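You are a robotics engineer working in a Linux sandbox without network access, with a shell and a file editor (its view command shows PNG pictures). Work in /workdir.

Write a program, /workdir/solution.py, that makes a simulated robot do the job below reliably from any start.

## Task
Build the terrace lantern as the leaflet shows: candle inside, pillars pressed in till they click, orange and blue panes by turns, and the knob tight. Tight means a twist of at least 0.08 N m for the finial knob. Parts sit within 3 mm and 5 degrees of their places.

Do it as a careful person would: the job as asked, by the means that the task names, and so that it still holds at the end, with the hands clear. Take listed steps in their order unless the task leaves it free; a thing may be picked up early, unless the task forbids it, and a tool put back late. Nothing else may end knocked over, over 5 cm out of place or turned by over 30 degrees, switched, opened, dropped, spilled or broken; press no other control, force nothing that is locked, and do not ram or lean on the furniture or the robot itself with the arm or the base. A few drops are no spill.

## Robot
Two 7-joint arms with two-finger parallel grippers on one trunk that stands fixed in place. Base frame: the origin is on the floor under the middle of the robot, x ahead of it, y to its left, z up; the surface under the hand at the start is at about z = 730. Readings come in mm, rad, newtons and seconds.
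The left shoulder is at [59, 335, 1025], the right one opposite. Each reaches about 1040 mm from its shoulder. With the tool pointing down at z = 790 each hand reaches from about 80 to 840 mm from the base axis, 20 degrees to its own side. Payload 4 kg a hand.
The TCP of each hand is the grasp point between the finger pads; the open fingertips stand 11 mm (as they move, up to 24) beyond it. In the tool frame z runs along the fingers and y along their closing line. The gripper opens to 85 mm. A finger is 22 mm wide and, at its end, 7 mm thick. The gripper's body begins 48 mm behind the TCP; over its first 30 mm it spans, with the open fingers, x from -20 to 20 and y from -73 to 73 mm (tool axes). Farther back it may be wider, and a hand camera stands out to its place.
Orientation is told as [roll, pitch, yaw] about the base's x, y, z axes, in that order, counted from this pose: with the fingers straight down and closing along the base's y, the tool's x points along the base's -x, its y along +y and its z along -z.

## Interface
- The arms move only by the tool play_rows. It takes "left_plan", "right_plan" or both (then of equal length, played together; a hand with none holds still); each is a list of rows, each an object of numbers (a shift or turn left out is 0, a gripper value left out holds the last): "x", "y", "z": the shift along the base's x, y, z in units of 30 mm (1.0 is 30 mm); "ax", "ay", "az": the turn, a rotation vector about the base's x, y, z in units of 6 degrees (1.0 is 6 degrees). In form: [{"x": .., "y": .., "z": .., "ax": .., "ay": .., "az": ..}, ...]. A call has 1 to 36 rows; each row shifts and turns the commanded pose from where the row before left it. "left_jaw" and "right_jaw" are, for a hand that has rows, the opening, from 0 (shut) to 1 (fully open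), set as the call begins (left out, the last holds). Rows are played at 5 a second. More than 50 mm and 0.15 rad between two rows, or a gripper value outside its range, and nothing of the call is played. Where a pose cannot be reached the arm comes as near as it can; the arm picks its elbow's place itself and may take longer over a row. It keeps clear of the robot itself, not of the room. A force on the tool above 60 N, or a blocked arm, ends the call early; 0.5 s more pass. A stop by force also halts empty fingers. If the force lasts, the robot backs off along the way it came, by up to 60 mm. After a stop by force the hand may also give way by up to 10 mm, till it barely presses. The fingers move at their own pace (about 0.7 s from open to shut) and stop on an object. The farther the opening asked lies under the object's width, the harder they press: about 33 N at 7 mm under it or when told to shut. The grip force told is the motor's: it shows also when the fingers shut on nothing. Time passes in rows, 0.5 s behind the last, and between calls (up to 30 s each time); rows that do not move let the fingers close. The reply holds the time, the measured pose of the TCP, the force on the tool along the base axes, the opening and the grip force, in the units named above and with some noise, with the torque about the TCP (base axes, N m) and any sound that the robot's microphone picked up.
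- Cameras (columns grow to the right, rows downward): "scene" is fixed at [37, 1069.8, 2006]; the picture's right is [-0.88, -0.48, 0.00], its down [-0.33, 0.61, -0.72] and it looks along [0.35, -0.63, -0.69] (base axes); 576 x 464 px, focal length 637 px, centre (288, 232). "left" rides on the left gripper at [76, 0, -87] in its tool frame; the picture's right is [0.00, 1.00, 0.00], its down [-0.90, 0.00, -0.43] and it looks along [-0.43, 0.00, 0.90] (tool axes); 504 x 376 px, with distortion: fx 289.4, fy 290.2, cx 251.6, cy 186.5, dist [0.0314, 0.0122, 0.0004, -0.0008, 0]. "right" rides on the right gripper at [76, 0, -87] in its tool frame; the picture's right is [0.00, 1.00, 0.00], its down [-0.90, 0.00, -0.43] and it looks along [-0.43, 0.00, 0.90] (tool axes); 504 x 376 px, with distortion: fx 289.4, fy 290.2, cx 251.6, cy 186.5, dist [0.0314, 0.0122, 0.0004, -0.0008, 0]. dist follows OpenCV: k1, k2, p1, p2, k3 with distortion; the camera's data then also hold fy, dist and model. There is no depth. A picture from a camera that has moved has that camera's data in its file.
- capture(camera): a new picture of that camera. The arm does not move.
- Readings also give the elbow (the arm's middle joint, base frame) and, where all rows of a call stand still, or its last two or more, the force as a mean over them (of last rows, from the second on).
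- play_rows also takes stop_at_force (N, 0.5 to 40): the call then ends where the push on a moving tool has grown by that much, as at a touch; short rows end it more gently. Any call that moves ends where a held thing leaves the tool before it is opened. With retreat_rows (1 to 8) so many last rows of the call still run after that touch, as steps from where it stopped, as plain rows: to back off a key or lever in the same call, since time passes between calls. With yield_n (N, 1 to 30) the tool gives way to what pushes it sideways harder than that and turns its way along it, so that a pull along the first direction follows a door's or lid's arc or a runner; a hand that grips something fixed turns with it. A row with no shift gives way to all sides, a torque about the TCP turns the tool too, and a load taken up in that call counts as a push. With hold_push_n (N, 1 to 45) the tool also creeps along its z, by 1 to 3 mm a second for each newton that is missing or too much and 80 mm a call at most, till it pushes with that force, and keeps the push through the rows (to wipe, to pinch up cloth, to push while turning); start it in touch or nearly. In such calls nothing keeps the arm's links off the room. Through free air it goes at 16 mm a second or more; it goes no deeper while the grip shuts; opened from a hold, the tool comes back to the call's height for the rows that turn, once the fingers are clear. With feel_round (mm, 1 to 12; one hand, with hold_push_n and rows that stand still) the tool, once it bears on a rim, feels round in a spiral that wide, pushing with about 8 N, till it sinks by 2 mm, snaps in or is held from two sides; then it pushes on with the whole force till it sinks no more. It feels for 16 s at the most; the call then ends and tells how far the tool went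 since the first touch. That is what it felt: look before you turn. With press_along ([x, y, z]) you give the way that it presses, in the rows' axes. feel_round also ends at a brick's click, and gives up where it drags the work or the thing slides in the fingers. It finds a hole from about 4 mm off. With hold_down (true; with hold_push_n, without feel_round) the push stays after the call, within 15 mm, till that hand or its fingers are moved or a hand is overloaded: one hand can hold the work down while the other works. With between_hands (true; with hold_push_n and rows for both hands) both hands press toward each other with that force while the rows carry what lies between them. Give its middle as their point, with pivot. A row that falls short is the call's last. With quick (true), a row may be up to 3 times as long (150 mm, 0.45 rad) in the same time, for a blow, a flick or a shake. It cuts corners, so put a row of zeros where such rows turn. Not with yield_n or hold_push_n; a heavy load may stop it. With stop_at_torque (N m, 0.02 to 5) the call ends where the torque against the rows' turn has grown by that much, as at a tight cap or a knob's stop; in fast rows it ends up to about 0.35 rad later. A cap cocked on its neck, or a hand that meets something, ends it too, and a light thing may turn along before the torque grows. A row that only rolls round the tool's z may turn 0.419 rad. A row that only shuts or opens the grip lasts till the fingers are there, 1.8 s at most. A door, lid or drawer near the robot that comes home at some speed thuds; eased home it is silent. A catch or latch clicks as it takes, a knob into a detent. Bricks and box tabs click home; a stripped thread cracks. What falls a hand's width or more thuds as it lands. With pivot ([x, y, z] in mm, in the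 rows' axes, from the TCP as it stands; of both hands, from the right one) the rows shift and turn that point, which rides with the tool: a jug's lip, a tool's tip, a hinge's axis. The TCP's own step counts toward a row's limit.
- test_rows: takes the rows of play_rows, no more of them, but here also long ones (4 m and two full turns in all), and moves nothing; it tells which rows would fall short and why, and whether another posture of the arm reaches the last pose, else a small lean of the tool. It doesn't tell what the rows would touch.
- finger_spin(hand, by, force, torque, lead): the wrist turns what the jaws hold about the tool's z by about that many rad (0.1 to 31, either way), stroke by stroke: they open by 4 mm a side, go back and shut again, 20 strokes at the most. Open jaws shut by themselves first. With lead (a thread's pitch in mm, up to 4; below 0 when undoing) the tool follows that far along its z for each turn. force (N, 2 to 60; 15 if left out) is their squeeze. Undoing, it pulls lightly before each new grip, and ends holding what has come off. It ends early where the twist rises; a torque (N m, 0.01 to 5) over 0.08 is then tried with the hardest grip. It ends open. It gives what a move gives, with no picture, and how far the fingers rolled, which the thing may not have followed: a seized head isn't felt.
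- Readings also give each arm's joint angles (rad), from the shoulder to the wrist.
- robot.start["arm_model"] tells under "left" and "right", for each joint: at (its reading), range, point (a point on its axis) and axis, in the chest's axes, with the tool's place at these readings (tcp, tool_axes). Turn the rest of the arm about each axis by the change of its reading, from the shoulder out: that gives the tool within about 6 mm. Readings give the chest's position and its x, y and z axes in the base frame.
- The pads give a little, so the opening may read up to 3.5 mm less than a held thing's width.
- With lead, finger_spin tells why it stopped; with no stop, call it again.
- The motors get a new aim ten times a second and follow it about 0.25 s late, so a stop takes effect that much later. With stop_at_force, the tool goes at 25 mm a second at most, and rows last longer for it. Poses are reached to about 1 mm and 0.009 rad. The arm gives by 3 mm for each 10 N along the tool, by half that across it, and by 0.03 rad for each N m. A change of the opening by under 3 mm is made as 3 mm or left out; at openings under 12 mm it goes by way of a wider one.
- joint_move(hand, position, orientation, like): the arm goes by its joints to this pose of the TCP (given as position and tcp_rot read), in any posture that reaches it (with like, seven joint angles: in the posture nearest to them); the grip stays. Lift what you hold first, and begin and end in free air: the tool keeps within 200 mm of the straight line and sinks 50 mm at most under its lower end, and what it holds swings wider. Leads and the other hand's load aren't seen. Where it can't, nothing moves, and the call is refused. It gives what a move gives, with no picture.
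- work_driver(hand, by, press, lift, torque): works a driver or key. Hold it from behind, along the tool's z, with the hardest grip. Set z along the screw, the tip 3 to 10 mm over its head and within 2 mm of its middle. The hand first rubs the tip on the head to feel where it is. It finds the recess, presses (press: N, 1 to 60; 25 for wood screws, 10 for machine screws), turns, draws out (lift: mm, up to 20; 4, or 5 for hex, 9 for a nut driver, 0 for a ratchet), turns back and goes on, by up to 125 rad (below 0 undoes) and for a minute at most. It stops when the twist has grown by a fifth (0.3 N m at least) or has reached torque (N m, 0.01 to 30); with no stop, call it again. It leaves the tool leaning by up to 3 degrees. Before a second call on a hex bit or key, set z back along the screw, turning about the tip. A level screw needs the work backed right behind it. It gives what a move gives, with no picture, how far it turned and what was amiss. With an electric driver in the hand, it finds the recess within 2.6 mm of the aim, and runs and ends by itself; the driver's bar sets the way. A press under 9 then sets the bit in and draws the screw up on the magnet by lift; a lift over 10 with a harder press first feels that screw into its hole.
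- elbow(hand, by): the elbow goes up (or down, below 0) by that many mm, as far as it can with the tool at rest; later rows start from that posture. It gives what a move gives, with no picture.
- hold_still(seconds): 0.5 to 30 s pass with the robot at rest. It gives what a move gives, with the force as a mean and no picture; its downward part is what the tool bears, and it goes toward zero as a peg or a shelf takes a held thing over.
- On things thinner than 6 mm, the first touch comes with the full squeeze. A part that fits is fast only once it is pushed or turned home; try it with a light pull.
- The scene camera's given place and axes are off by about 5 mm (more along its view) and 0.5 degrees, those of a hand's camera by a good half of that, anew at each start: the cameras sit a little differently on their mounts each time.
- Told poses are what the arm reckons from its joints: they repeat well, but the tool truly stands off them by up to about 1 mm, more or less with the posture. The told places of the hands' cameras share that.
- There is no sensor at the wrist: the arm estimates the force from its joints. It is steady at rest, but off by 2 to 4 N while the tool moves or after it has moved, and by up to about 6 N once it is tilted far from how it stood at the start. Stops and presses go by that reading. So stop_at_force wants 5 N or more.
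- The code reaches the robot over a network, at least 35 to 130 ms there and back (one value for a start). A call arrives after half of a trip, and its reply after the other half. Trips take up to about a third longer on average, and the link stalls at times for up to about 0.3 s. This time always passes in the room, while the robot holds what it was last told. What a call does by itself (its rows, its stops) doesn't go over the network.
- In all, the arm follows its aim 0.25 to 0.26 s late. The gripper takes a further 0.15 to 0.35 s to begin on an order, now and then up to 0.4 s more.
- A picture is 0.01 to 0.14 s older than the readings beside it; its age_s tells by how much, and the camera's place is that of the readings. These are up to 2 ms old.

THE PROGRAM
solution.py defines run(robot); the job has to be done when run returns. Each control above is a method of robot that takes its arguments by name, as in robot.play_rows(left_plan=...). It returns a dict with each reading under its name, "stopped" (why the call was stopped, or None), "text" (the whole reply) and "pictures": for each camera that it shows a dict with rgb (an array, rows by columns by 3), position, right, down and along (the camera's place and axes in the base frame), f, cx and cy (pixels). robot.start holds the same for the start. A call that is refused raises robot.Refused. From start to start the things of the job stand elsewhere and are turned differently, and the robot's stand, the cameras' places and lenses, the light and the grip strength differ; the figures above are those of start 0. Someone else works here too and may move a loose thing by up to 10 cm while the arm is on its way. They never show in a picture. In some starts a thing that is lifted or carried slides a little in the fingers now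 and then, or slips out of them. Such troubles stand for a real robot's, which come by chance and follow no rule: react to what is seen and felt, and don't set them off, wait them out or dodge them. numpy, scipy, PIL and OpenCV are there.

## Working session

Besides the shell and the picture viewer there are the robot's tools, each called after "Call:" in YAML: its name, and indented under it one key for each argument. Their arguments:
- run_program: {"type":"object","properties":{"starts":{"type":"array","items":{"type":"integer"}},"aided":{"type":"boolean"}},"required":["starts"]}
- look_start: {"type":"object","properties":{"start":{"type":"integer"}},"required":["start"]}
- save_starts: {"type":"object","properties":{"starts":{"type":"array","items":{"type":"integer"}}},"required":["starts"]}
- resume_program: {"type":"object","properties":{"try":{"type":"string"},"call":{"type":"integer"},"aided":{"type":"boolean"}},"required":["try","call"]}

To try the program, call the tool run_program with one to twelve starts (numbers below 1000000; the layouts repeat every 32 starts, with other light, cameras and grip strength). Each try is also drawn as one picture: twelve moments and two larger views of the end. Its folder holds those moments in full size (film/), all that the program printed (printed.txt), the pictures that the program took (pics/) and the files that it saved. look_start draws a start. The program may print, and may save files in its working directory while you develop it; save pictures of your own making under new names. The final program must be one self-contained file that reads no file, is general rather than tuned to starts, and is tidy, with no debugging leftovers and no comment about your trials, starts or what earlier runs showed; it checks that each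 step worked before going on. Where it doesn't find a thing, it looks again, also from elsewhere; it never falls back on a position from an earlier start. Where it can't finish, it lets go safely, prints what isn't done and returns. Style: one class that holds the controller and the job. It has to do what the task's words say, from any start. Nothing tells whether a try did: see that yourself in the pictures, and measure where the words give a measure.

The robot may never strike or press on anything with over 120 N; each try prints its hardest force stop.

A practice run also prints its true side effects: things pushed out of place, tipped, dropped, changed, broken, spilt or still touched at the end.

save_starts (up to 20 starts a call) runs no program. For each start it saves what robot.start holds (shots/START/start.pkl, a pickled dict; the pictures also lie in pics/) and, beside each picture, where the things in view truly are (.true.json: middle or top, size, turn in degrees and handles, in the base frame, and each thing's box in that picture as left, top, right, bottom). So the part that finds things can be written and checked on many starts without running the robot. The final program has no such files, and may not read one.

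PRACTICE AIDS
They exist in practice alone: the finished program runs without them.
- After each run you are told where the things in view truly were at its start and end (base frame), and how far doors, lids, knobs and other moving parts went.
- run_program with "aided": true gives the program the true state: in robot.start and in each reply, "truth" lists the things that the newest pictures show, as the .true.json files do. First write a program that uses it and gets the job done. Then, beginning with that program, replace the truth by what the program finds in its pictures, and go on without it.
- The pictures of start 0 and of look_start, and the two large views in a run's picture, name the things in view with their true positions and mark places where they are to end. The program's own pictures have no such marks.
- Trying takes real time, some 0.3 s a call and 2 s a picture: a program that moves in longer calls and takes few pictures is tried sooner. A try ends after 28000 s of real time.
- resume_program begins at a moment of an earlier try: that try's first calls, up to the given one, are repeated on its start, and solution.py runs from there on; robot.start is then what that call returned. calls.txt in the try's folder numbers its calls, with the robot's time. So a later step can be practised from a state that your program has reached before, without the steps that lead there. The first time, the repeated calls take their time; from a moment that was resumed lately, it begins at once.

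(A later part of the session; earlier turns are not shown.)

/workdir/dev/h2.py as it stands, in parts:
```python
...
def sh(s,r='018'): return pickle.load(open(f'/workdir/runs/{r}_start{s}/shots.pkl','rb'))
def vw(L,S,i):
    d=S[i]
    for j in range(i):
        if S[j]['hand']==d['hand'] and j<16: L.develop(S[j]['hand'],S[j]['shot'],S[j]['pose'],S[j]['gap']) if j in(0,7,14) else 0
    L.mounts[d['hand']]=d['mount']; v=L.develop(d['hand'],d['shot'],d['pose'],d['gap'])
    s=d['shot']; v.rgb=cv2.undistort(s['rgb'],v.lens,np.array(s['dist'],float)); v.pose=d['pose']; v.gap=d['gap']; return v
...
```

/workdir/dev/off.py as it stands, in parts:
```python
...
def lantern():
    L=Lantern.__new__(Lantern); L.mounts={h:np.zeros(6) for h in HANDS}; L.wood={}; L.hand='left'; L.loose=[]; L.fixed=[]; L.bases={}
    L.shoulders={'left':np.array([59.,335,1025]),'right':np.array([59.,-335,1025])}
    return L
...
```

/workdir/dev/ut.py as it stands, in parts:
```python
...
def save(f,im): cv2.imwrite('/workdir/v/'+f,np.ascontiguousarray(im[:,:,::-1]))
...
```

```bash
cd /workdir/dev; sed -n 1,330p q4.py
```

```text
    # ------------------------------------------------------------------ finding

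    def overlook(self, point, distance=420):
        self.face(at(point, BOARD), CAMERA + distance * GAZE)
        return self.see()

    def find_base(self):
        for point in ((640, 60), (640, 260), (640, -140), (760, 60)):
            view = self.overlook(point)
            for base in self.search("base", [view]):
                if np.median(self.spot_sockets(view, base, 3)[1]) > 0.25:
                    return altered(base, yaw=wrap(base.yaw, 60))
        raise Defeat("the base is not to be seen")

    def measure(self, base):
        """Looks at the base from two heights with the hand rolled both ways, to true the camera up."""
        views = []
        for distance, rolls in ((230, (100, -200)), (135, (200, -100))):
            if views:
                self.move((at(base.place, RIM) - distance * self.aim[1][:, 2], self.aim[1]))
            else:
                self.face(at(base.place, RIM), distance * UP)
            views.append(self.see())
            for degrees in rolls:
                self.roll(degrees)
                views.append(self.see())
        self.bases[self.hand] = self.calibrate(base, views)

    def lookouts(self, hand):
        """Points of the board at which a hand may look: its own half first."""
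        return [self.bases[hand].place + [x, SIDES[hand] * y, 0] for x, y in ((-115, 190), (-115, -20), (20, 110), (-150, 90), (20, 280))]

    def glances(self, kind, near=None):
        """Views of the board from one place after another, till none is left."""
        points = [(self.hand, near - 60 * X), (self.hand, near + 60 * X)] if near is not None else []
        hands = sorted(HANDS, key=lambda hand: hand != self.hand)
        points += [(hand, point) for share in (slice(0, 2), slice(2, 5)) for hand in hands for point in self.lookouts(hand)[share]]
        for hand, point in points:
            with suppress(Stuck):
                self.use(hand)
                yield self.overlook(point)
        raise Defeat(f"the {kind} is not to be seen")

    def survey(self):
        """Finds the base, trues both cameras up on it, and finds all the parts."""
        base, views = self.find_base(), []
        for hand in HANDS:
            self.use(hand)
            self.measure(base)
            views += [self.overlook(point) for point in self.lookouts(hand)[:1 + (hand == "right")]]
        self.fixed.append(self.bases["left"])
        for kind, rack in RACKS.items():
            glances = self.glances(kind)
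            while not (racks := self.search(kind, views)[:3]):
                views.append(next(glances))
            contents = [self.unpack(found, views) for found in racks]
            best = np.argmax([min(part.score for part in parts) for parts in contents])
            self.fixed.append(altered(racks[best], pieces=rack.wood))
            self.loose += contents[best]
        for kind in ("roof", "cup", "candle", "cowl", "knob"):
            found = self.spot(kind, views)
            self.loose.append(found[0] if found and found[0].score > 0.72 and not fallen(found[0]) else self.seek(kind))

    def spot(self, kind, views):
        return self.search(kind, [self.without(view, kind) for view in views])

    def seek(self, kind, near=None):
        """Looks for a kind of part all over the board, and makes sure of a find from close by."""
        for view in self.glances(kind, near):
            guesses = self.spot(kind, [view])
            while guesses:
                first = guesses[0]
                with suppress(Stuck):
                    views = [self.without(seen, kind) for seen in (view, self.overlook(first.place - 60 * X, 270))]
                    part = self.settle([guess for guess in guesses if apart(guess.place, first.place) < 25], views)
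                    if part.score > 0.72:
                        return part
                guesses = [guess for guess in guesses[:6] if apart(guess.place, first.place) >= 25]

    def settle(self, guesses, views):
        """The best fit for a part that may have come to rest anyhow; it is taken to lie on the board if that fits as well."""
        plain = max((self.fit(guess, views) for guess in guesses), key=lambda part: part.score)
        ends = [plain] + [reverse(plain)] * int(plain.tilt > 60)
        fits = [self.fit(end, views) for end in ends]
        for end in ends:
            free = self.fit(altered(end, slack=np.maximum(end.slack, [0, 0, 20, 0, 15 * bool(end.tilt)])), views, (20, 12, 8, 5, 3, 2.5))
            fits.append(altered(free, slack=end.slack, score=free.score - (0.06 if end.tilt else 0.25)))
        part = max(fits, key=lambda fit: fit.score)
        if part.kind == "candle" and fallen(part):
            wicks = [placed(part, np.array([(0, y, z * end) for y in (-1, 0, 1) for z in (27, 28, 29)])) for end in (1, -1)]
            top, foot = (np.ptp(self.sample(views[-1].maps["light"], self.project(self.projection(views[-1]), wick))) for wick in wicks)
            return part if top > foot else reverse(part)
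        return part

    # ------------------------------------------------------------------ handling

    def holds(self, plan):
        return abs(self.gap - plan.grip.width) < plan.grip.play

    def inspect(self, plan):
        """Looks at the plan's part from just above its grip. Returns it as it is seen there, or None."""
        part, yaw = plan.part, plan.part.yaw + plan.side
        place, axes = self.hold(plan, part, yaw, plan.lean)
        back = axes @ (CAMERA - plan.held) @ heading(yaw) if plan.grip.shown else 0.9 * (plan.lean - 25)
        self.use(plan.hand)
        self.travel(place + 50 * UP - max(back, 0) * heading(yaw), axes, opening=plan.grip.opening)
        guesses = [altered(part, pieces=plan.grip.shown or part.pieces)]
        if part.slack[4]:
            guesses += [model(part.kind, at(part.place, height), 180, tilt) for height, tilt in KIT[part.kind][3]]
        views = [self.see()]
        seen = self.ranked(self.fit(guess, views, (8, 5, 3, 2.5)) for guess in guesses)
        return altered(seen[0], pieces=part.pieces, failed=part.failed) if seen else None

    def sight(self, plan, near=None):
        """Brings the knowledge of the plan's part up to date. True if it lies as the plan has it."""
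        part, seen = plan.part, self.inspect(plan)
        self.loose = others(self.loose, part)
        self.loose.append(seen or self.seek(part.kind, part.place if near is None else near))
        if not seen:
            return False
        plan.part, plan.lean = seen, plan.lean + (part.tilt - seen.tilt) * heading(plan.side)[0]
        return apart(seen.place, part.place) < 8 and abs(wrap(seen.yaw - part.yaw)) < 15 and abs(seen.tilt - part.tilt) < 12

    def centre(self, place, axes, offset=np.zeros(3)):
        """Trims the hand's place till the point at `offset` from it stands over where it would at that pose."""
        for _ in range(3):
            now, facing = self.pose()
            error = at(place + offset - now - facing @ axes.T @ offset, 0)
            if np.linalg.norm(error) < 0.35:
                return
            self.play([np.r_[0.7 * error, 0, 0, 0], STILL])

    def take(self, plan):
        """Comes down over a part and shuts the fingers on it."""
        part, grip = plan.part, plan.grip
        (place, axes), point = self.hold(plan, part, part.yaw + plan.side, plan.lean), placed(part, grip.height * UP)
        self.move((place + (corners(part)[:, 2].max() - point[2] + 22) * UP, axes), stride=25)
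        self.centre(place, axes)
        self.lower(place[2] + grip.feel, force=8, stride=5)
        if grip.feel:
            self.lower(place[2] - grip.feel, stride=2)
        if self.pose()[0][2] > place[2] + 4:
            raise Trouble(f"something is in the way to the {part.kind}")
        self.grasp(max(grip.width - 12, 0))
        now, facing = self.pose()
        plan.held = (point - now) @ facing * [1, 0, 1]
        self.check(plan)

    def check(self, plan):
        if not self.holds(plan):
            raise Trouble(f"the {plan.part.kind} is not in the fingers")

    def lift(self, plan):
        self.rise(self.aim[0][2] + 25, stride=6)
        self.rise(self.ceiling(plan.hang), stride=22)
        self.check(plan)

    def aim_at(self, plan):
        """Carries the part towards its goal, and returns the goal as this hand finds it."""
        goal, (yaw, lean) = plan.goal, plan.last
        rolled = lean < -25
        yaw, lean = (yaw + 180, -lean) if rolled else (yaw, lean)
        place = goal.place + self.bases[self.hand].place - self.bases["left"].place
        over = at(place - 35 * heading(yaw), max(self.ceiling(plan.hang), place[2]))
        if goal.rim and goal.kind in ("cowl", "knob"):
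            self.travel(over - 0.9 * max(lean - 25, 0) * heading(yaw), tool(yaw, lean), plan.hang, stride=30)
            place = at(self.confirm(self.fixed[-1]), place[2])
        if rolled:
            self.travel(over, tool(yaw, lean), plan.hang, stride=30)
            self.flip()
        return altered(goal, place=place)

    def confirm(self, part):
        """Looks at a fitted part, and returns where it stands."""
        seen = self.fit(part, [self.see()])
        if seen.score < 0.35:
            self.lose(part)
        return seen.place

    def lose(self, part):
        """Counts a part that has left the lantern as loose again, with all that came after it."""
        while any(part is other for other in self.fixed):
            self.loose.append(altered(self.fixed.pop(), rim=0.0))
        raise Trouble(f"the {part.kind} has left the lantern")

    def hand_over(self, plan):
        """Holds the part out upright, has the other hand take it, and draws back."""
        onward = plan.onward
        self.move(self.hold(plan, self.aim_at(plan), *plan.last))
        self.check(plan)
        self.hand = onward.hand
        try:
            onward.part = self.inspect(onward) or onward.part
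            self.take(onward)
        except Trouble:
            self.grasp(onward.grip.opening)
            self.rise(self.aim[0][2] + 50, stride=15)
            self.park()
            raise
        finally:
            self.hand = plan.hand
        self.grasp(plan.grip.width + 16)
        self.go(self.aim[0] - 40 * self.aim[1][:, 2], stride=20)
        self.go(self.aim[0] + 130 * SIDES[self.hand] * Y)
        self.unflip()
        self.park()
        self.hand = onward.hand

    def approach(self, plan, goal):
        """Brings the held part over its goal, and returns the pose in which the hand will set it down."""
        place, axes = self.hold(plan, goal, *plan.last)
        over = place + (goal.rim + 26) * UP
        if goal.rim and "pane" in goal.kind:
            aside = over - 7 * heading(goal.yaw) * np.sign(heading(goal.yaw)[0])
            self.travel(aside + 76 * UP, axes, plan.hang, stride=30)
            self.move((aside, axes), (over, axes), stride=20)
        else:
            self.travel(over, axes, plan.hang, stride=30)
        self.check(plan)
        return place, axes

    def put(self, plan):
        """Sets the held part down at its goal, and lets go of it once it is in its seat."""
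        goal = self.aim_at(plan)
        place, axes = self.approach(plan, goal)
        dropped = goal.rim and plan.grip.drop
        if not (self.sink if dropped else self.set_down)(plan, goal, place, axes):
            raise Trouble(f"the {goal.kind} does not go into its seat")
        self.check(plan)
        self.release(plan)
        if dropped and not self.landed(plan, place):
            raise Trouble(f"the {goal.kind} has not dropped into its slot")

    def set_down(self, plan, goal, place, axes):
        """Lowers the held part to its goal. True if it has come all the way."""
        if goal.rim and goal.kind == "knob":
            slide = self.slide(plan, 6)
            if np.linalg.norm(slide) > 2.7:
                plan.held, place = plan.held + slide @ axes, place - slide
                self.move((self.aim[0] - slide, axes))
        self.clicked = False
        if not self.lower(place[2] + goal.rim + 7, force=8, stride=5):
            self.centre(place, axes, goal.place - np.vstack(goal.pieces)[:, 2].max() * (not goal.tilt) * UP - place)
        self.lower(place[2] - 6, stride=3)
        seated = not goal.rim or self.seat(plan, place[2])
        return self.press(place[2]) if goal.kind == "pillar" else seated

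    def seat(self, plan, bottom):
        """True if a part that has been lowered till it bears is in its seat, or can be felt into it."""
        height, margin = self.pose()[0][2], plan.goal.rim / 2
        if height < bottom - 4:
            return False
        if height > bottom + margin:
            bottom += np.clip(-self.slide(plan)[2], 0, 40)
        if height < bottom + margin:
            return True
        return self.probe(plan, bottom) if "pane" in plan.goal.kind else self.feel(plan, bottom)

    def slide(self, plan, sideways=0.6):
        """Sees how far the held part has slid in the fingers."""
        place, axes = self.pose()
        part = altered(plan.goal, place=place + axes @ plan.held - plan.grip.height * UP,
                       pieces=plan.grip.shown or plan.goal.pieces, slack=np.array([sideways, sideways, 12, 0, 0]))
        return self.fit(part, [self.see()], (22, 12, 6, 3, 2.5)).place - part.place

    def feel(self, plan, bottom):
        """Slides a round part about on the rim of its seat till it sinks in. True if it is in."""
        start = self.pose()[0][2]
        self.play([STILL] * 2, hold_push_n=8, feel_round=4, press_along=[0, 0, -1])
        caught = "held from two sides" in self.state["text"]
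        self.lower(bottom - 6, stride=3)
        height = self.pose()[0][2]
        return height > bottom - 4 and (caught or height < max(start - 0.6 * plan.goal.rim, bottom + plan.goal.rim / 2))

    def probe(self, plan, bottom):
        """Draws a pane lightly across its slot, at one place after another. True once it sinks in."""
        start, axes = self.pose()[0], frame(plan.goal.yaw, 0)
        sweep = np.outer([0, 0.7, 1.4, 2.1, 0.7, 0, -0.7, -1.4, -2.1, -0.7, 0], axes[:, 0]) - 1.5 * UP
        offsets = [(0, 1.5), (1.5, 0.5), (0, 3), (1.5, -1.2), (1.5, 2.4), (0, 4.5), (0, 0.7), (1.5, -3), (0, 6)]
        for across, along in [(0, 0)] + [(side * across, side * along) for across, along in offsets for side in (1, -1)]:
            spot = start + axes @ [across, along, 0]
            path = np.vstack([self.aim[0], at(self.aim[0], start[2] + 2.5), [spot + 2.5 * UP] * 2, spot + sweep])
            self.play([np.r_[step, 0, 0, 0] for step in np.diff(path, axis=0)], touching=True)
            self.lower(bottom - 6, stride=3)
            if self.pose()[0][2] < start[2] - 0.6 * plan.goal.rim:
                return True
        return False

    def sink(self, plan, goal, place, axes):
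        """Sets the foot of a pane that hangs by its edges into its slot, by sight across the slot and by touch along it."""
        ways, across = frame(plan.last[0], 0), 0.0
        self.lower(place[2] + goal.rim + 8, stride=3)
        for shift, along in product((0, 0.8, -0.8), (0, -1, 1, -2, 2, -0.5, 0.5, -3, 3)):
            for _ in range(6):
                self.centre(place + ways @ [across - 1.3, along, 0], axes)
                error = self.stray(plan, goal)
                across = np.clip((self.pose()[0] - place) @ ways[:, 0] - error, -8, 8)
                if abs(error + 1.3) < 1.2:
                    break
            else:
                return False
            self.centre(place + ways @ [across + shift, along, 0], axes)
            self.lower(place[2] + plan.grip.drop - 6, stride=1.5)
            if self.pose()[0][2] < place[2] + (goal.rim + plan.grip.drop) / 2:
                return True
            self.rise(self.aim[0][2] + 7, stride=5)
        return False

    def stray(self, plan, goal):
        """Sees how far the held pane's bright foot is off its dark slot, whose far wall shows as a lighter band."""
        view, (place, axes), yaw = self.see(), self.pose(), plan.last[0]
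        offsets = np.arange(-9, 12, 0.2)
        strip = offsets[:, None, None] * heading(yaw) + np.linspace(-17, 17, 18)[:, None] * heading(yaw + 90)
        foot, wall = (self.sample(view.maps["bright"], self.project(self.projection(view), at(goal.place, z) + strip)).mean(1)
                      for z in ((place + axes @ plan.held)[2] - plan.grip.height - 52, RIM))
        edge = offsets[np.argmin(gaussian_filter1d(foot, 3, order=1))]
        band = offsets[np.argmax(gaussian_filter1d(wall, 2) * (np.abs(offsets - 4.3) < 2))]
        return (edge - 1.5) - (band - 3.9)

    def press(self, height):
        """Presses a held pillar down, harder and harder. True once it has clicked."""
        for force in (16, 24, 32):
            if not self.clicked:
                self.lower(height - 18, force, stride=2)
        return self.clicked

    def release(self, plan):
        self.grasp(min(plan.grip.opening, plan.grip.width + 14))
        self.rise(self.aim[0][2] + 30, stride=15)
```

```bash
cd /workdir/dev; sed -n '331,$p' q4.py
```

```text
        if plan.last[1] < -25:
            self.rise(self.ceiling(40))
            self.flip()

    def recover(self, plan):
        """Draws back after a mishap, and sets the part down where it was taken from if it is still held."""
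        if not self.holds(plan):
            self.grasp(plan.grip.opening)
        with suppress(Trouble):
            self.rise(self.ceiling(plan.hang), stride=15)
            self.unflip()
            if self.holds(plan):
                place, axes = self.hold(plan, plan.part, plan.part.yaw + plan.side, plan.lean)
                self.travel(place + 45 * UP, axes, plan.hang, stride=30)
                self.lower(BOARD, stride=3)
                self.grasp(plan.grip.opening)
        if self.holds(plan):
            raise Defeat(f"the {plan.part.kind} can be neither fitted nor put back")

    def landed(self, plan, where):
        """True if a part that has left the fingers over its seat has dropped into it, and needs no pressing."""
        goal = plan.goal
        if not goal.rim or goal.kind == "pillar" or apart(where, goal.place) > 40:
            return False
        self.face(goal.place, CAMERA + 200 * GAZE)
        guesses, margin = ([goal, altered(goal, pieces=PANE_TOP)], 6) if "pane" in goal.kind else ([goal], 4)
        views = [self.see()]
        fits = self.ranked(self.fit(guess, views, (8, 5, 3, 2.5)) for guess in guesses)
        return any(apart(seen.place, goal.place) < margin and abs(seen.yaw - goal.yaw) < 5 for seen in fits)

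    def carry(self, plan):
        """Carries a plan out, unless its part turns out to lie otherwise."""
        try:
            if self.sight(plan):
                self.bring(plan)
        except Trouble:
            plan.part.failed += ((plan.hand, plan.part.yaw + plan.side),)
            raise

    def bring(self, plan):
        """Takes a part to the plan's goal; after a mishap, finds out where the part is."""
        leg = plan
        try:
            self.take(plan)
            self.lift(plan)
            if plan.onward:
                self.hand_over(plan)
                leg = plan.onward
            self.put(leg)
        except Trouble:
            where, held = self.pose()[0], self.holds(leg)
            self.recover(leg)
            if held or not self.landed(leg, where):
                self.sight(plan, where)
                raise
        self.loose = others(self.loose, plan.part)
        (self.fixed if leg.goal.rim else self.loose).append(leg.goal)

    # ------------------------------------------------------------------ the job

    def twist(self, centre):
        """The torque on the hand about the upright line through a point, in N m."""
        arm = (self.pose()[0] - centre) / 1000
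        return self.state[self.hand + "_ft_torque"][2] + np.cross(arm, self.state[self.hand + "_force"])[2]

    def tighten(self):
        """Screws the knob down, stroke by stroke, till it bears a twist."""
        cowl, knob = self.fixed[-2:]
        hand, lean, first, last = self.stroke(knob)
        axes, held = tool(first, lean), [-2, 0, self.fingertip(24) - 9]
        self.use(hand)
        self.travel(knob.place - axes @ held + 40 * UP, axes, opening=60)
        centre = at(self.confirm(cowl), knob.place[2])
        place = centre - axes @ held
        self.move((place + 30 * UP, axes), opening=38)
        if self.lower(place[2], force=8):
            raise Trouble("the knob does not stand on its stud")
        strokes = []
        for _ in range(int(THREAD / (first - last)) + 28):
            strokes.append(self.wind(knob, centre, first - last))
            angles, twists = zip(*strokes)
            if sum(angles) > THREAD and np.mean(twists[-6:]) > 0.15 or len(angles) > 12 and max(angles[-5:]) < 30:
                return
            self.move((place, axes))
        raise Defeat("the knob does not get tight")

    def wind(self, knob, centre, degrees):
        """Turns the knob by one stroke and comes back. Returns how far the hand got, and the twist that the knob bore."""
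        self.grasp(12)
        if self.gap < 20:
            self.lose(knob)
        start = bearing(self.aim[1][:, 1])
        self.go(self.aim[0] - 2 * UP, touching=True)
        self.swing(centre, -degrees, 8, touching=True, stop_at_torque=TWIST)
        stopped = bool(self.state["stopped"])
        self.play([STILL], touching=True)
        twist = self.twist(centre)
        self.grasp(38)
        twist -= self.twist(centre)
        angle = wrap(start - bearing(self.aim[1][:, 1]))
        if angle > 20:
            self.swing(centre, angle, 20, quick=True)
        return angle, TWIST if stopped else twist

    def goals(self):
        """The parts as they are to stand, in the leaflet's order, and the farther ones of a kind first."""
        base = self.bases["left"]
        goals = [seated(kind, base.place) for kind in ("cup", "candle")]
        goals += [seated("pillar", socket) for socket in sorted(self.sockets(base), key=lambda socket: -socket[0])]
        for kind, angles in (("orange pane", (0, 120, 240)), ("blue pane", (60, 300, 180))):
            goals += [seated(kind, base.place + APOTHEM * heading(base.yaw + angle), base.yaw + angle) for angle in angles]
        return goals + [seated(kind, base.place, base.yaw) for kind in ("roof", "cowl", "knob")]

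    def missing(self, goals):
        return [goal for goal in goals if not any(goal is part for part in self.fixed)]

    def review(self, kind):
        """Looks anew at a part that cannot be brought from where it seemed to lie."""
        part = max((part for part in self.loose if part.kind == kind), key=fallen)
        self.loose = others(self.loose, part)
        self.loose.append(self.seek(kind, part.place))
        raise Trouble(f"there is no clear way to bring the {kind}")

    def build(self, goals):
        """Works through the goals, and chooses anew after each mishap."""
        mishaps = 0
        for _ in range(60):
            try:
                if not self.missing(goals):
                    return self.tighten()
                self.carry(self.next_move(self.missing(goals)) or self.review(self.missing(goals)[0].kind))
            except Trouble:
                mishaps += 1
                if mishaps == 10:
                    raise
        raise Defeat("the parts do not stay in their places")

    def leave(self):
        """Sets down what the hand may still hold, and takes it clear."""
        with suppress(Trouble, self.robot.Refused):
            if self.gap > 1.5 and self.state[self.hand + "_grip_force"] > 8:
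                self.lower(BOARD, stride=3)
        with suppress(Trouble, self.robot.Refused):
            self.grasp(min(self.gap + 14, 85))
            self.rise(self.ceiling(40))
            self.unflip()
            self.park()

    def run(self):
        goals = []
        try:
            for self.hand in reversed(HANDS):
                self.flip()
                if self.hand == "right":
                    self.park()
            self.survey()
            goals = self.goals()
            self.build(goals)
        except Exception as reason:
            left = [goal.kind for goal in self.missing(goals)] + ["tightening the knob"] if goals else ["everything"]
            print(f"Not done: {', '.join(left)} ({reason}).")
        self.leave()


def run(robot):
    Lantern(robot).run()
```

```bash
cd /workdir/dev; ls ../runs | tail -15; cat dg.sh; ./dg.sh 035_*283* 200 2>&1 | grep -v probed:True | grep -v "went since" | head -120
```

```text
034_start277
034_start278
034_start279
035_start275
035_start280
035_start281
035_start282
035_start283
035_start284
035_start285
035_start286
035_start287
035_start289
035_start294
035_start310
#!/bin/bash
# digest of a run's logs
for d in /workdir/runs/$1_start*; do echo "== $(basename $d)"; grep -E "TROUBLE|SEEK|FOOT|LANDED|FOUND|UNWIND|UNSEEN|HANDOVER|  ! |END|TIGHTEN|KNOB|felt:|probed:False|probed:True [1-9][0-9]|SLIDE([3-9]|[1-9][0-9])\." $d/log.txt | grep -v "row 1 (row 1" | sed -E 's/ q-?[0-9.,-]+//g; s/ true\[[^ ]* [^ ]* [^ ]* [0-9]+\)\]//; s/ held\[[^]]*\]//g; s/; the commanded pose is now the.*//; s/out of reach, approached as far as the arm can/OOR/; s/ .1 is at the.*//; s/..(left|right) joints allow[^"]*", .the (left|right) tool//; s/, .stopped in row 2.*//' | cut -c1-${2:-200}; done
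== 035_*283*_start*
grep: /workdir/runs/035_*283*_start*/log.txt: No such file or directory
```

```bash
cd /workdir/dev; cat log.py
```

```text
import pickle, time, sys, traceback
class Dev(Lantern):
    shots=[]; INHAND=False; DROP={}; FEEL=(); note=[]
    def say(s,*a): print('%.0f'%s.state['time'],*a,file=open('log.txt','a'),flush=True)
    def q(s): return 'q'+','.join('%.1f'%a for a in np.array(s.state[s.hand+'_joint angles'])[[0,1,2,4,5,6]])
    def unwind(s,a,h):
        s.say('  UNWIND',s.q()); super().unwind(a,h); s.say('  ->',s.q(),s.gap)
    def flip(s):
        q=s.q(); super().flip(); s.note.append('flip')
    def see(s):
        r=s.robot.capture(camera=s.hand); s.truth=r.get('truth'); shot=r['pictures'][s.hand]
        s.shots.append(dict(shot=dict(shot),hand=s.hand,pose=s.pose(),gap=s.gap,mount=s.mounts[s.hand].copy(),time=s.state['time'],truth=s.truth))
        return s.develop(s.hand,shot,s.pose(),s.gap)
    def things(s): return s.truth.get('things',[]) if isinstance(s.truth,dict) else s.truth or []
    def play(s,steps,opening=None,touching=False,**k):
        try: return super().play(steps,opening,touching,**k)
        finally:
            t=s.state['text']
            ex=[x[:110] for x in t.split('\n') if ('heard' in x and 'snap' not in x) or 'out of reach' in x or ('stopped' in x and 'stop_at_force' not in k and 'stop_at_torque' not in k)]
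            if 'stop_at_force' in k and s.state['stopped'] and 'force on the tool changed' not in t: ex.append(str(s.state['stopped'])[:110])
            if 'feel_round' in k: ex=[x[:400] for x in t.split('\n') if not x.startswith(('left_','right_','chest','time'))]
            if ex: s.say('    !',s.hand[0],s.pose()[0],ex)
    def measure(s,b):
        super().measure(b); b=s.bases[s.hand]; s.say('base',s.hand,b.place.round(1),'%.2f'%b.yaw,s.mounts[s.hand][:3].round(1))
    def survey(s):
        super().survey(); s.say('found',' '.join('%s(%.0f,%.0f,y%.0f,t%.0f,s%.2f)'%(p.kind[:4],*p.place[:2],p.yaw,p.tilt,p.score) for p in s.loose[12:]),''.join(p.kind[0] for p in s.loose[:12]),'%.2f'%min(p.score for p in s.loose[:12]))
    def seek(s,kind,near=None):
        s.say('  SEEK',kind,near,'#%d'%len(s.shots)); r=super().seek(kind,near); s.say('  FOUND',r.place.round(0),'y%.0f t%.0f s%.2f'%(r.yaw,r.tilt,r.score)); return r
    def inspect(s,p):
        old=p.part; r=super().inspect(p)
        s.note.append('#%d d%s s%.2f'%(len(s.shots)-1,(r.place-old.place)[:2].round(1),r.score) if r else '#%d UNSEEN'%(len(s.shots)-1))
        return r
    def take(s,p):
        h=p.held.copy(); s.note.append(s.q())
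        try: super().take(p)
        finally: s.note.append('held%s gap%.1f/%.0fN'%((p.held-h)[[0,2]].round(1),s.gap,s.state[s.hand+'_grip_force']))
    def lift(s,p):
        super().lift(p)
        n=s.DROP.get(p.part.kind)
        if n and not fallen(p.part):
            n=n.pop(0); b=s.bases['left'].place; s.note.append('INJECT')
            y=wrap(p.part.yaw+p.side)+n[3]; s.travel(at(b+[n[0],n[1],0],n[2]),turn(heading(y),n[4])@tool(y,p.lean),p.hang); s.grasp(p.grip.opening); s.play([STILL]*4); s.check(p)
    def aim_at(s,p):
        r=super().aim_at(p); s.mid=r; s.cur=p
        if p.goal.kind in('cowl','knob') and p.goal.rim: s.note.append('#%d under%s'%(len(s.shots)-1,(r.place-s.bases[s.hand].place)[:2].round(1)))
        return r
    def off(s):
        p=s.cur; now,R=s.pose(); return (now+R@p.held-placed(s.mid,p.grip.height*UP)).round(1)
    def inhand(s):
        s.see(); w=s.mid.place+s.off(); T=[t for t in s.things() if np.linalg.norm(t['centre']-w)<30 and s.cur.goal.kind.split()[-1] in t['name'].split()[-1]]
        s.note.append('true%s'%[((t['centre']-w).round(1).tolist(),t['tilt']) for t in T])
    def centre(s,place,axes,offset=np.zeros(3)):
        super().centre(place,axes,offset)
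        if s.INHAND and np.any(offset): s.inhand()
    def seat(s,p,b):
        s.note.append('at%s'%s.off())
        if p.goal.kind in s.FEEL: s.feel(p,b)
        return super().seat(p,b)
    def slide(s,p,*a):
        r=super().slide(p,*a); s.note.append('#%d SLIDE%.1f'%(len(s.shots)-1,-r[2]) if not a else '#%d %s%s'%(len(s.shots)-1,'FOOT' if p.grip.drop else 'KNOB',(r@frame(p.last[0],0)).round(1))); return r
    def stray(s,p,g):
        r=super().stray(p,g); s.note.append('#%d FOOT%.1f@%s'%(len(s.shots)-1,r,s.off()[:2])); return r
    def feel(s,p,b):
        s.note.append('RIM%s'%s.off()); r=super().feel(p,b); s.note.append('felt:%s'%r); return r
    def probe(s,p,b):
        s.note.append('RIM%s'%s.off()); t=s.state['time']; r=super().probe(p,b); s.note.append('probed:%s %.0fs'%(r,s.state['time']-t)); return r
    def lower(s,h,force=5.0,stride=4.0):
        r=super().lower(h,force,stride)
        if force>10: s.note.append('F%d:%.0f%s'%(force,s.state[s.hand+'_force'][2],'c'*s.clicked))
        return r
    def press(s,h):
        s.note.append('c'*s.clicked); return super().press(h)
    def release(s,p):
        s.note.append('end%s %s'%(s.off(),s.q())); super().release(p)
    def hand_over(s,p):
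        o=p.onward; s.note.append('HANDOVER %s%.0f/%.0f>%.0f/%.0f'%(o.hand[0],wrap(o.part.yaw+o.side),o.lean,wrap(o.last[0]),o.last[1])); super().hand_over(p)
    def landed(s,p,w):
        r=super().landed(p,w); s.note.append('LANDED:%s'%r); return r
    def recover(s,p):
        s.note.append('RECOVER gap%.1f at%s'%(s.gap,s.pose()[0].round(0))); super().recover(p)
    def carry(s,p):
        tag='%s%s%s %s%.0f/%.0f>%.0f/%.0f'%('' if p.goal.rim else '~',p.part.kind[:4],'E'*bool(p.grip.drop),p.hand[0],wrap(p.part.yaw+p.side),p.lean,wrap(p.last[0]),p.last[1]); s.note=[]
        try: super().carry(p)
        except (Trouble,Defeat) as e: s.say('TROUBLE',tag,*s.note,e); raise
        s.say(tag,*s.note)
    def wind(s,k,c,d):
        s.tw=[]; r=super().wind(k,c,d); s.winds+='!' if r[0]<30 else '#' if r[1]>.18 else '.'; print('%.0f %.2f %.2f %d'%(r[0],s.tw[0],s.tw[0]-s.tw[1],r[1]>.18),file=open('winds.txt','a')); return r
    def twist(s,c):
        r=super().twist(c); s.tw.append(r); return r
    def tighten(s):
        s.winds=''; h,l,a,b=s.stroke(s.fixed[-1]); n=len(s.shots)
        try: super().tighten()
        except (Trouble,Defeat) as e: s.say('TROUBLE',e); raise
        finally: s.say('TIGHTEN',h,l,round(a-b),'#%d'%n,s.winds)
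    def missing(s,g):
        if sys.exc_info()[0] and not isinstance(sys.exc_info()[1],(Trouble,Defeat)): s.say('TROUBLE BUG',traceback.format_exc())
        return super().missing(g)
    def run(s):
        t0=time.process_time()
        try: super().run()
        finally: s.say('END cpu %.0f'%(time.process_time()-t0)); pickle.dump(s.shots,open('shots.pkl','wb'))
def run(robot):
    Dev(robot).run()
```

```bash
cd /workdir/runs/035_start283; ls; cut -c1-330 log.txt | sed -E 's/ q-?[0-9.,-]+//g' | head -60
```

```text
calls.txt
film
film.png
log.txt
pics
printed.txt
shots.pkl
solution.py
26 base left [693.2 -59.4 755. ] -0.05 [-0.3 -2.  -3.9]
48 base right [693.5 -59.5 755. ] 0.14 [-1.6  0.6  4.4]
53 found roof(736,-276,y0,t0,s0.97) cup(507,181,y175,t41,s0.74) cand(698,216,y0,t0,s0.91) cowl(530,-64,y0,t0,s1.00) knob(530,-168,y241,t90,s0.96) ppppppooobbb 0.53
97 ~cup l-5/35>25/-6 #16 d[-1.1  1. ] s1.00 held[-0.3  0.5] gap38.6/25N end[-0.   0.1  1.6]
119 cup l10/12>-30/12 #17 d[-1.   0.6] s1.00 held[-1.5  1.8] gap40.2/25N at[ 0.6 -0.4 -0.3] end[ 0.6 -0.4 -0.3]
144 cand l-15/20>-30/20 #18 d[ 0.6 -0.4] s0.76 held[0.3 0. ] gap30.0/25N at[ 0.5 -0.5  0.1] end[ 0.5 -0.5  0.1]
175 ~knob l1/12>-120/12 #19 d[-2.5  1.7] s0.88 held[-0.1 -0.5] gap32.0/25N end[0.9 0.1 0. ]
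205 pill l-45/25>-30/25 #20 d[0.5 0.5] s0.63 held[-0.6  0.8] gap9.8/25N at[-0.6 -0.5  0.6]  F16:-1c end[ 0.  -0.4 -0.7]
241 pill r15/20>15/20 #21 d[-0.6  0.6] s0.75 held[0.1 0.6] gap9.8/25N at[0.3 0.3 0.8]  F16:1c end[ 0.9  0.1 -0.8]
267 pill r15/20>30/20 #22 d[-0.6  0.5] s0.68 held[ 0.2 -0.1] gap9.8/24N at[ 0.4  0.1 -0.6] c end[ 0.4  0.1 -0.6]
310     ! r [ 688.4 -112.9  840.8] ["right joints allow a turn about the tool's z of: [3.665, -3.84]", 'the right tool went since the first touch: [-2.1, 4.8, -3.1]']
335   SEEK pillar [ 699.1 -109.   811.5] #26
340   FOUND [ 585. -186.  770.] y370 t98 s0.87
340 TROUBLE pill r15/16>15/16 #23 d[1.1 0.1] s0.69 held[-0.1 -0.3] gap9.8/25N at[-0.7  0.3 12.6] #24 SLIDE1.3 RIM[-0.7  0.3 12.6] felt:False  F16:1 F24:20 F32:18 RECOVER gap9.8 at[ 699. -109.  812.] #25 UNSEEN the pillar does not go into its seat
368   SEEK pillar [ 553.4 -193.   796.4] #30
374   FOUND [ 572. -165.  766.] y54 t109 s0.89
374 TROUBLE ~pill l-120/25>120/-73 #28 d[-0.3 -1.2] s0.96 held[-0.8  0.4] gap0.0/15N RECOVER gap0.0 at[ 553. -193.  796.] LANDED:False #29 UNSEEN the pillar is not in the fingers
389     ! l [ 562.6 -187.   791.3] ['heard: thud']
391     ! l [ 562.4 -186.9  815.4] ['heard: thud, thud']
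404     ! r [ 611.    -1.6 1107.1] ['heard: thud', 'stopped in row 14 (left hand): the held thing left the tool; the commanded pose is now the measured one']
418   SEEK pillar [605.3  13.7 999.7] #34
425   FOUND [783. 230. 750.] y323 t90 s0.93
425 TROUBLE ~pill l-76/12>120/-97 #32 d[ 1.7 -2. ] s0.93 held[ 0.5 -2.9] gap9.8/25N HANDOVER r30/20>15/20 flip RECOVER gap0.0 at[ 605.   14. 1000.] flip LANDED:False #33 UNSEEN stopped in row 14 (left hand): the held thing left the tool; the commanded pose is now the measured one
482     ! r [ 687.  -121.2  826.3] ["right joints allow a turn about the tool's z of: [4.363, -3.84]", 'the right tool went since the first touch: [-1.9, -0.4, -1.5]', 'heard: snap', 'stopped in row 2 (right hand): it sank and bears again, or is held from two sides; the commanded pose is now the measured one']
485 ~pill l-37/12>-60/102 #36 d[1.  0.3] s0.89 held[-0.7  0.2] gap9.8/25N HANDOVER r30/30>30/30 #37 d[-0.9  1. ] s1.00 held[-0.1  0.3] gap9.8/25N at[ 0.2 -0.2  7.3] #38 SLIDE-0.9 RIM[ 0.2 -0.2  7.3] felt:False c end[-0.7 -0.7 -4.6]
514 pill r30/20>30/20 #39 d[-0.3  0.5] s0.73 held[ 0.3 -0.8] gap10.1/25N at[0.6 0.5 0.9]  F16:2c end[ 1.3  0.4 -0.5]
538 pill r15/16>15/16 #40 d[-0.   0.8] s0.68 held[ 1.1 -0.6] gap9.8/25N at[ 0.5 -0.2  0.8]  F16:1c end[ 1.1  0.  -0.7]
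577 oran r-2/40>90/40 #41 d[0.2 0.5] s0.99 held[0.1 0.1] gap2.7/19N at[ 0.2 -0.4 15.3] #42 SLIDE2.4 RIM[ 0.2 -0.4 15.3] probed:True 15s end[ 0.2 -0.2 -0.1]
605 oran r2/25>30/25 #43 d[-0.5  1. ] s1.00 held[ 0.3 -0.1] gap2.7/20N at[ 0.5 -0.  -0.2] end[ 0.5 -0.  -0.2]
636 oran l2/20>-30/20 #44 d[0.2 2. ] s1.00 held[ 0.5 -0.1] gap2.7/20N at[ 0.3 -1.  -0.1] end[ 0.3 -1.  -0.1]
664 blue l-0/30>-30/30 #45 d[-0.5  0.1] s1.00 held[-0.  -0.1] gap2.7/20N at[-0.4 -0.3  0.3] end[-0.4 -0.3  0.3]
696 blue r-1/30>30/30 #46 d[-0.1  0.5] s1.00 held[-0.  0.] gap2.7/20N at[ 1.   0.6 -0.2] end[ 1.   0.6 -0.2]
722 blue r1/30>90/30 #47 d[0.  0.4] s1.00 held[ 0.2 -0.1] gap2.7/20N at[-0.1  1.  -0.1] end[-0.1  1.  -0.1]
747 roof r15/20>15/20 #48 d[-2.3  1. ] s1.00 held[-0.1  0.3] gap28.1/25N at[0.7 0.  0.4] end[0.7 0.  0.4]
770 cowl r30/12>30/12 #49 d[-1.1  1. ] s1.00 held[-0.4  0.7] gap43.7/25N #50 under[0.2 0.6] at[ 0.4 -0.1  0.4] end[ 0.4 -0.1  0.4]
780   SEEK knob [ 568.18517805 -119.39753489  757.        ] #52
850 TROUBLE knob l-60/50>120/-40 #51 UNSEEN the knob is not to be seen
854 END cpu 56
```

```bash
cd /workdir/runs; grep -h -E "^[0-9]+ (TROUBLE )?pill" 03[145]_start*/log.txt 029_start*/log.txt | grep RIM | sed -E 's/ q-?[0-9.,-]+//g' | cut -c1-260; echo; grep -h -E "^[0-9]+ (TROUBLE )?pill" 03[145]_start*/log.txt 029_start*/log.txt | wc -l
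```

```text
286 pill r30/20>30/20 #23 d[ 0.7 -0.5] s0.74 held[ 0.6 -0.8] gap9.9/33N at[ 0.5 -0.1 10.7] #24 SLIDE1.2 RIM[ 0.5 -0.1 10.7] felt:True c end[ 0.4  0.1 -0.3]
196 pill r14/20>15/20 #22 d[1.2 0.8] s0.75 held[-0.2  0.7] gap9.7/33N at[ 0.3  0.4 10.2] #23 SLIDE0.7 RIM[ 0.3  0.4 10.2] felt:True c end[ 0.6  0.1 -0.9]
243 pill r14/20>30/20 #24 d[3.4 0.2] s0.80 held[0.2 0.2] gap9.7/32N at[-0.2 -0.3  9.5] #25 SLIDE0.6 RIM[-0.2 -0.3  9.5] felt:True c end[-0.5  0.8 -1.2]
334 pill r44/20>30/20 #28 d[1.2 0.3] s0.69 held[ 0.5 -1. ] gap9.7/33N at[ 0.3  1.2 10.4] #29 SLIDE2.0 RIM[ 0.3  1.2 10.4] felt:True c end[-0.6  1.3 -0.5]
340 pill r30/20>30/20 #24 d[ 0.2 -0.5] s0.74 held[0.3 0.9] gap9.9/24N at[ 0.3 -0.6 12.2] #25 SLIDE1.7 RIM[ 0.3 -0.6 12.2] felt:True  F16:2c end[ 2.1  1.7 -2.5]
301 pill l-45/25>-30/25 #23 d[-1.1  0.4] s0.91 held[-0.2  0.3] gap9.6/38N at[ 0.2 -0.3 10.5] #24 SLIDE-1.6 RIM[ 0.2 -0.3 10.5] felt:True c end[-0.6 -0.9 -0.7]
254 pill l-30/30>-15/30 #21 d[0.  0.7] s0.97 held[ 0.4 -0.6] gap10.1/31N at[ 0.1 -0.  10.4] #22 SLIDE-1.6 RIM[ 0.1 -0.  10.4] felt:True c end[-0.2 -0.4 -0.6]
237 pill l-30/25>-30/25 #26 d[-0.5 -0.2] s0.78 held[ 0.7 -0.7] gap9.9/29N at[-0.3 -0.3 10.4] #27 SLIDE-1.9 RIM[-0.3 -0.3 10.4] felt:True  F16:0c end[ 0.1 -0.5 -0.8]
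328 pill l-45/35>-45/35 #24 d[ 0.4 -0.3] s1.00 held[-0.1  0.8] gap9.8/24N at[ 0.5 -0.3 11.2] #25 SLIDE-0.3 RIM[ 0.5 -0.3 11.2] felt:True c end[ 0.1 -0.2 -0.8]
256 pill r30/25>30/25 #21 d[ 0.6 -0.1] s0.76 held[ 0.8 -0.6] gap10.0/29N at[ 0.4  0.7 11. ] #22 SLIDE0.6 RIM[ 0.4  0.7 11. ] felt:True c end[-0.5  1.2 -0.6]
340 TROUBLE pill r15/16>15/16 #23 d[1.1 0.1] s0.69 held[-0.1 -0.3] gap9.8/25N at[-0.7  0.3 12.6] #24 SLIDE1.3 RIM[-0.7  0.3 12.6] felt:False  F16:1 F24:20 F32:18 RECOVER gap9.8 at[ 699. -109.  812.] #25 UNSEEN the pillar does not go into its seat
249 pill r14/25>15/25 #20 d[0.8 1.4] s0.79 held[ 0.6 -0.9] gap9.5/28N at[ 0.1 -0.  10.6] #21 SLIDE-0.7 RIM[ 0.1 -0.  10.6] felt:True c end[ 0.6  0.3 -1. ]
191 pill l-30/25>-15/25 #19 d[ 0.6 -0.4] s0.76 held[-0.1  0.4] gap10.1/43N at[ 0.1 -0.1  7.2] #20 SLIDE-5.0 RIM[ 0.1 -0.1  7.2] felt:True c end[ 0.1  0.8 -0.4]
208 pill r30/25>30/25 #20 d[ 0.8 -0. ] s0.78 held[ 0.4 -1. ] gap9.9/34N at[ 0.2 -0.4 10.6] #21 SLIDE-0.8 RIM[ 0.2 -0.4 10.6] felt:True c end[ 0.5 -0.3 -0.3]
304 pill r30/20>30/20 #24 d[-0.2 -0.4] s0.72 held[0.4 0.1] gap9.9/34N at[ 0.5  0.5 10.6] #25 SLIDE0.4 RIM[ 0.5  0.5 10.6] felt:True c end[-1.7 -0.5 -0.7]

276
```

```bash
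cd /workdir/runs/035_start283; head -3 calls.txt | cut -c1-400; awk '{ if (NR>1) print }' calls.txt | grep -n -E "feel_round" | cut -c1-200; awk -F'[ :]+' '{print}' calls.txt | grep -n "" | sed -n '1,400p' | awk '/ 29[0-9]\.| 3[0-3][0-9]\./' | cut -c1-260 | head -40
```

```text
1 3.1 s play_rows
2 5.6 s play_rows
3 8.7 s play_rows
178:178 290.0 s play_rows
179:179 290.9 s play_rows
180:180 292.6 s play_rows
181:181 292.6 s capture
182:182 309.9 s play_rows
183:183 311.0 s play_rows
184:184 313.4 s play_rows
185:185 316.8 s play_rows
186:186 319.3 s play_rows
187:187 322.3 s play_rows
188:188 324.5 s play_rows
189:189 326.1 s play_rows
190:190 331.3 s play_rows
191:191 332.5 s play_rows
192:192 334.1 s play_rows
193:193 335.0 s play_rows
194:194 335.1 s capture
195:195 337.1 s play_rows
196:196 337.2 s capture
```

```bash
cd /workdir/dev; cat h2.py; ls ../runs/035_start283/film
```

```text
from off import *
def sh(s,r='018'): return pickle.load(open(f'/workdir/runs/{r}_start{s}/shots.pkl','rb'))
def vw(L,S,i):
    d=S[i]
    for j in range(i):
        if S[j]['hand']==d['hand'] and j<16: L.develop(S[j]['hand'],S[j]['shot'],S[j]['pose'],S[j]['gap']) if j in(0,7,14) else 0
    L.mounts[d['hand']]=d['mount']; v=L.develop(d['hand'],d['shot'],d['pose'],d['gap'])
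    s=d['shot']; v.rgb=cv2.undistort(s['rgb'],v.lens,np.array(s['dist'],float)); v.pose=d['pose']; v.gap=d['gap']; return v
def show(L,v,parts,k=3,box=None,m=None):
    im=v.rgb.copy() if m is None else (np.dstack([v.maps[m]*(0.4+0.6*v.free)]*3)*255).astype(np.uint8)
    im=cv2.resize(im,None,fx=k,fy=k,interpolation=cv2.INTER_CUBIC); M=L.projection(v); allp=[]
    for p,c in zip(parts,[(0,255,0),(255,0,255),(0,255,255),(255,255,0)]*9):
        P,_=L.outline(M,[placed(p,x) for x in p.pieces],4); uv=(L.project(M,P)+0.5)*k; allp.append(uv)
        for u in uv: cv2.circle(im,(int(u[0]),int(u[1])),1,c,-1)
    c=np.vstack(allp).mean(0).astype(int); w,h=box or (150,220)
    im=cv2.copyMakeBorder(im,h,h,w,w,0); return im[c[1]:c[1]+2*h,c[0]:c[0]+2*w]
if __name__=='__main__':
    ims=[]
    for s,i,pl in((1,36,(589,242)),(109,40,(639,292)),(101,43,(589,292))):
        L=lantern(); v=vw(L,sh(s),i); g=model('orange pane',pl,90); 
        best=max((L.fit(model('orange pane',(pl[0],pl[1]+dy),90),[v],(8,5,3,2.5)) for dy in(-38,0,38)),key=lambda p:p.score-0.01*abs((p.place-v.pose[0])[1])); print(best.place,best.yaw,best.score)
        g=model('orange pane',(pl[0],best.place[1]),90)
        ims+=[show(L,v,[g,best],box=(110,220)),show(L,v,[g,best],m='orange',box=(110,220))]
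    save('a.png',np.hstack(ims))
00_0s.png
01_35s.png
02_74s.png
03_112s.png
04_141s.png
05_200s.png
06_251s.png
07_371s.png
08_460s.png
09_631s.png
10_737s.png
11_854s.png
```

```bash
cd /workdir/dev; cat > g40.py <<'E'
from h2 import *
S=sh(283,'035'); L=lantern(); v=vw(L,S,24)
im=cv2.resize(v.rgb,None,fx=2,fy=2,interpolation=cv2.INTER_CUBIC)
save('a.png',im)
E
python g40.py
```

```text
(no output)
```

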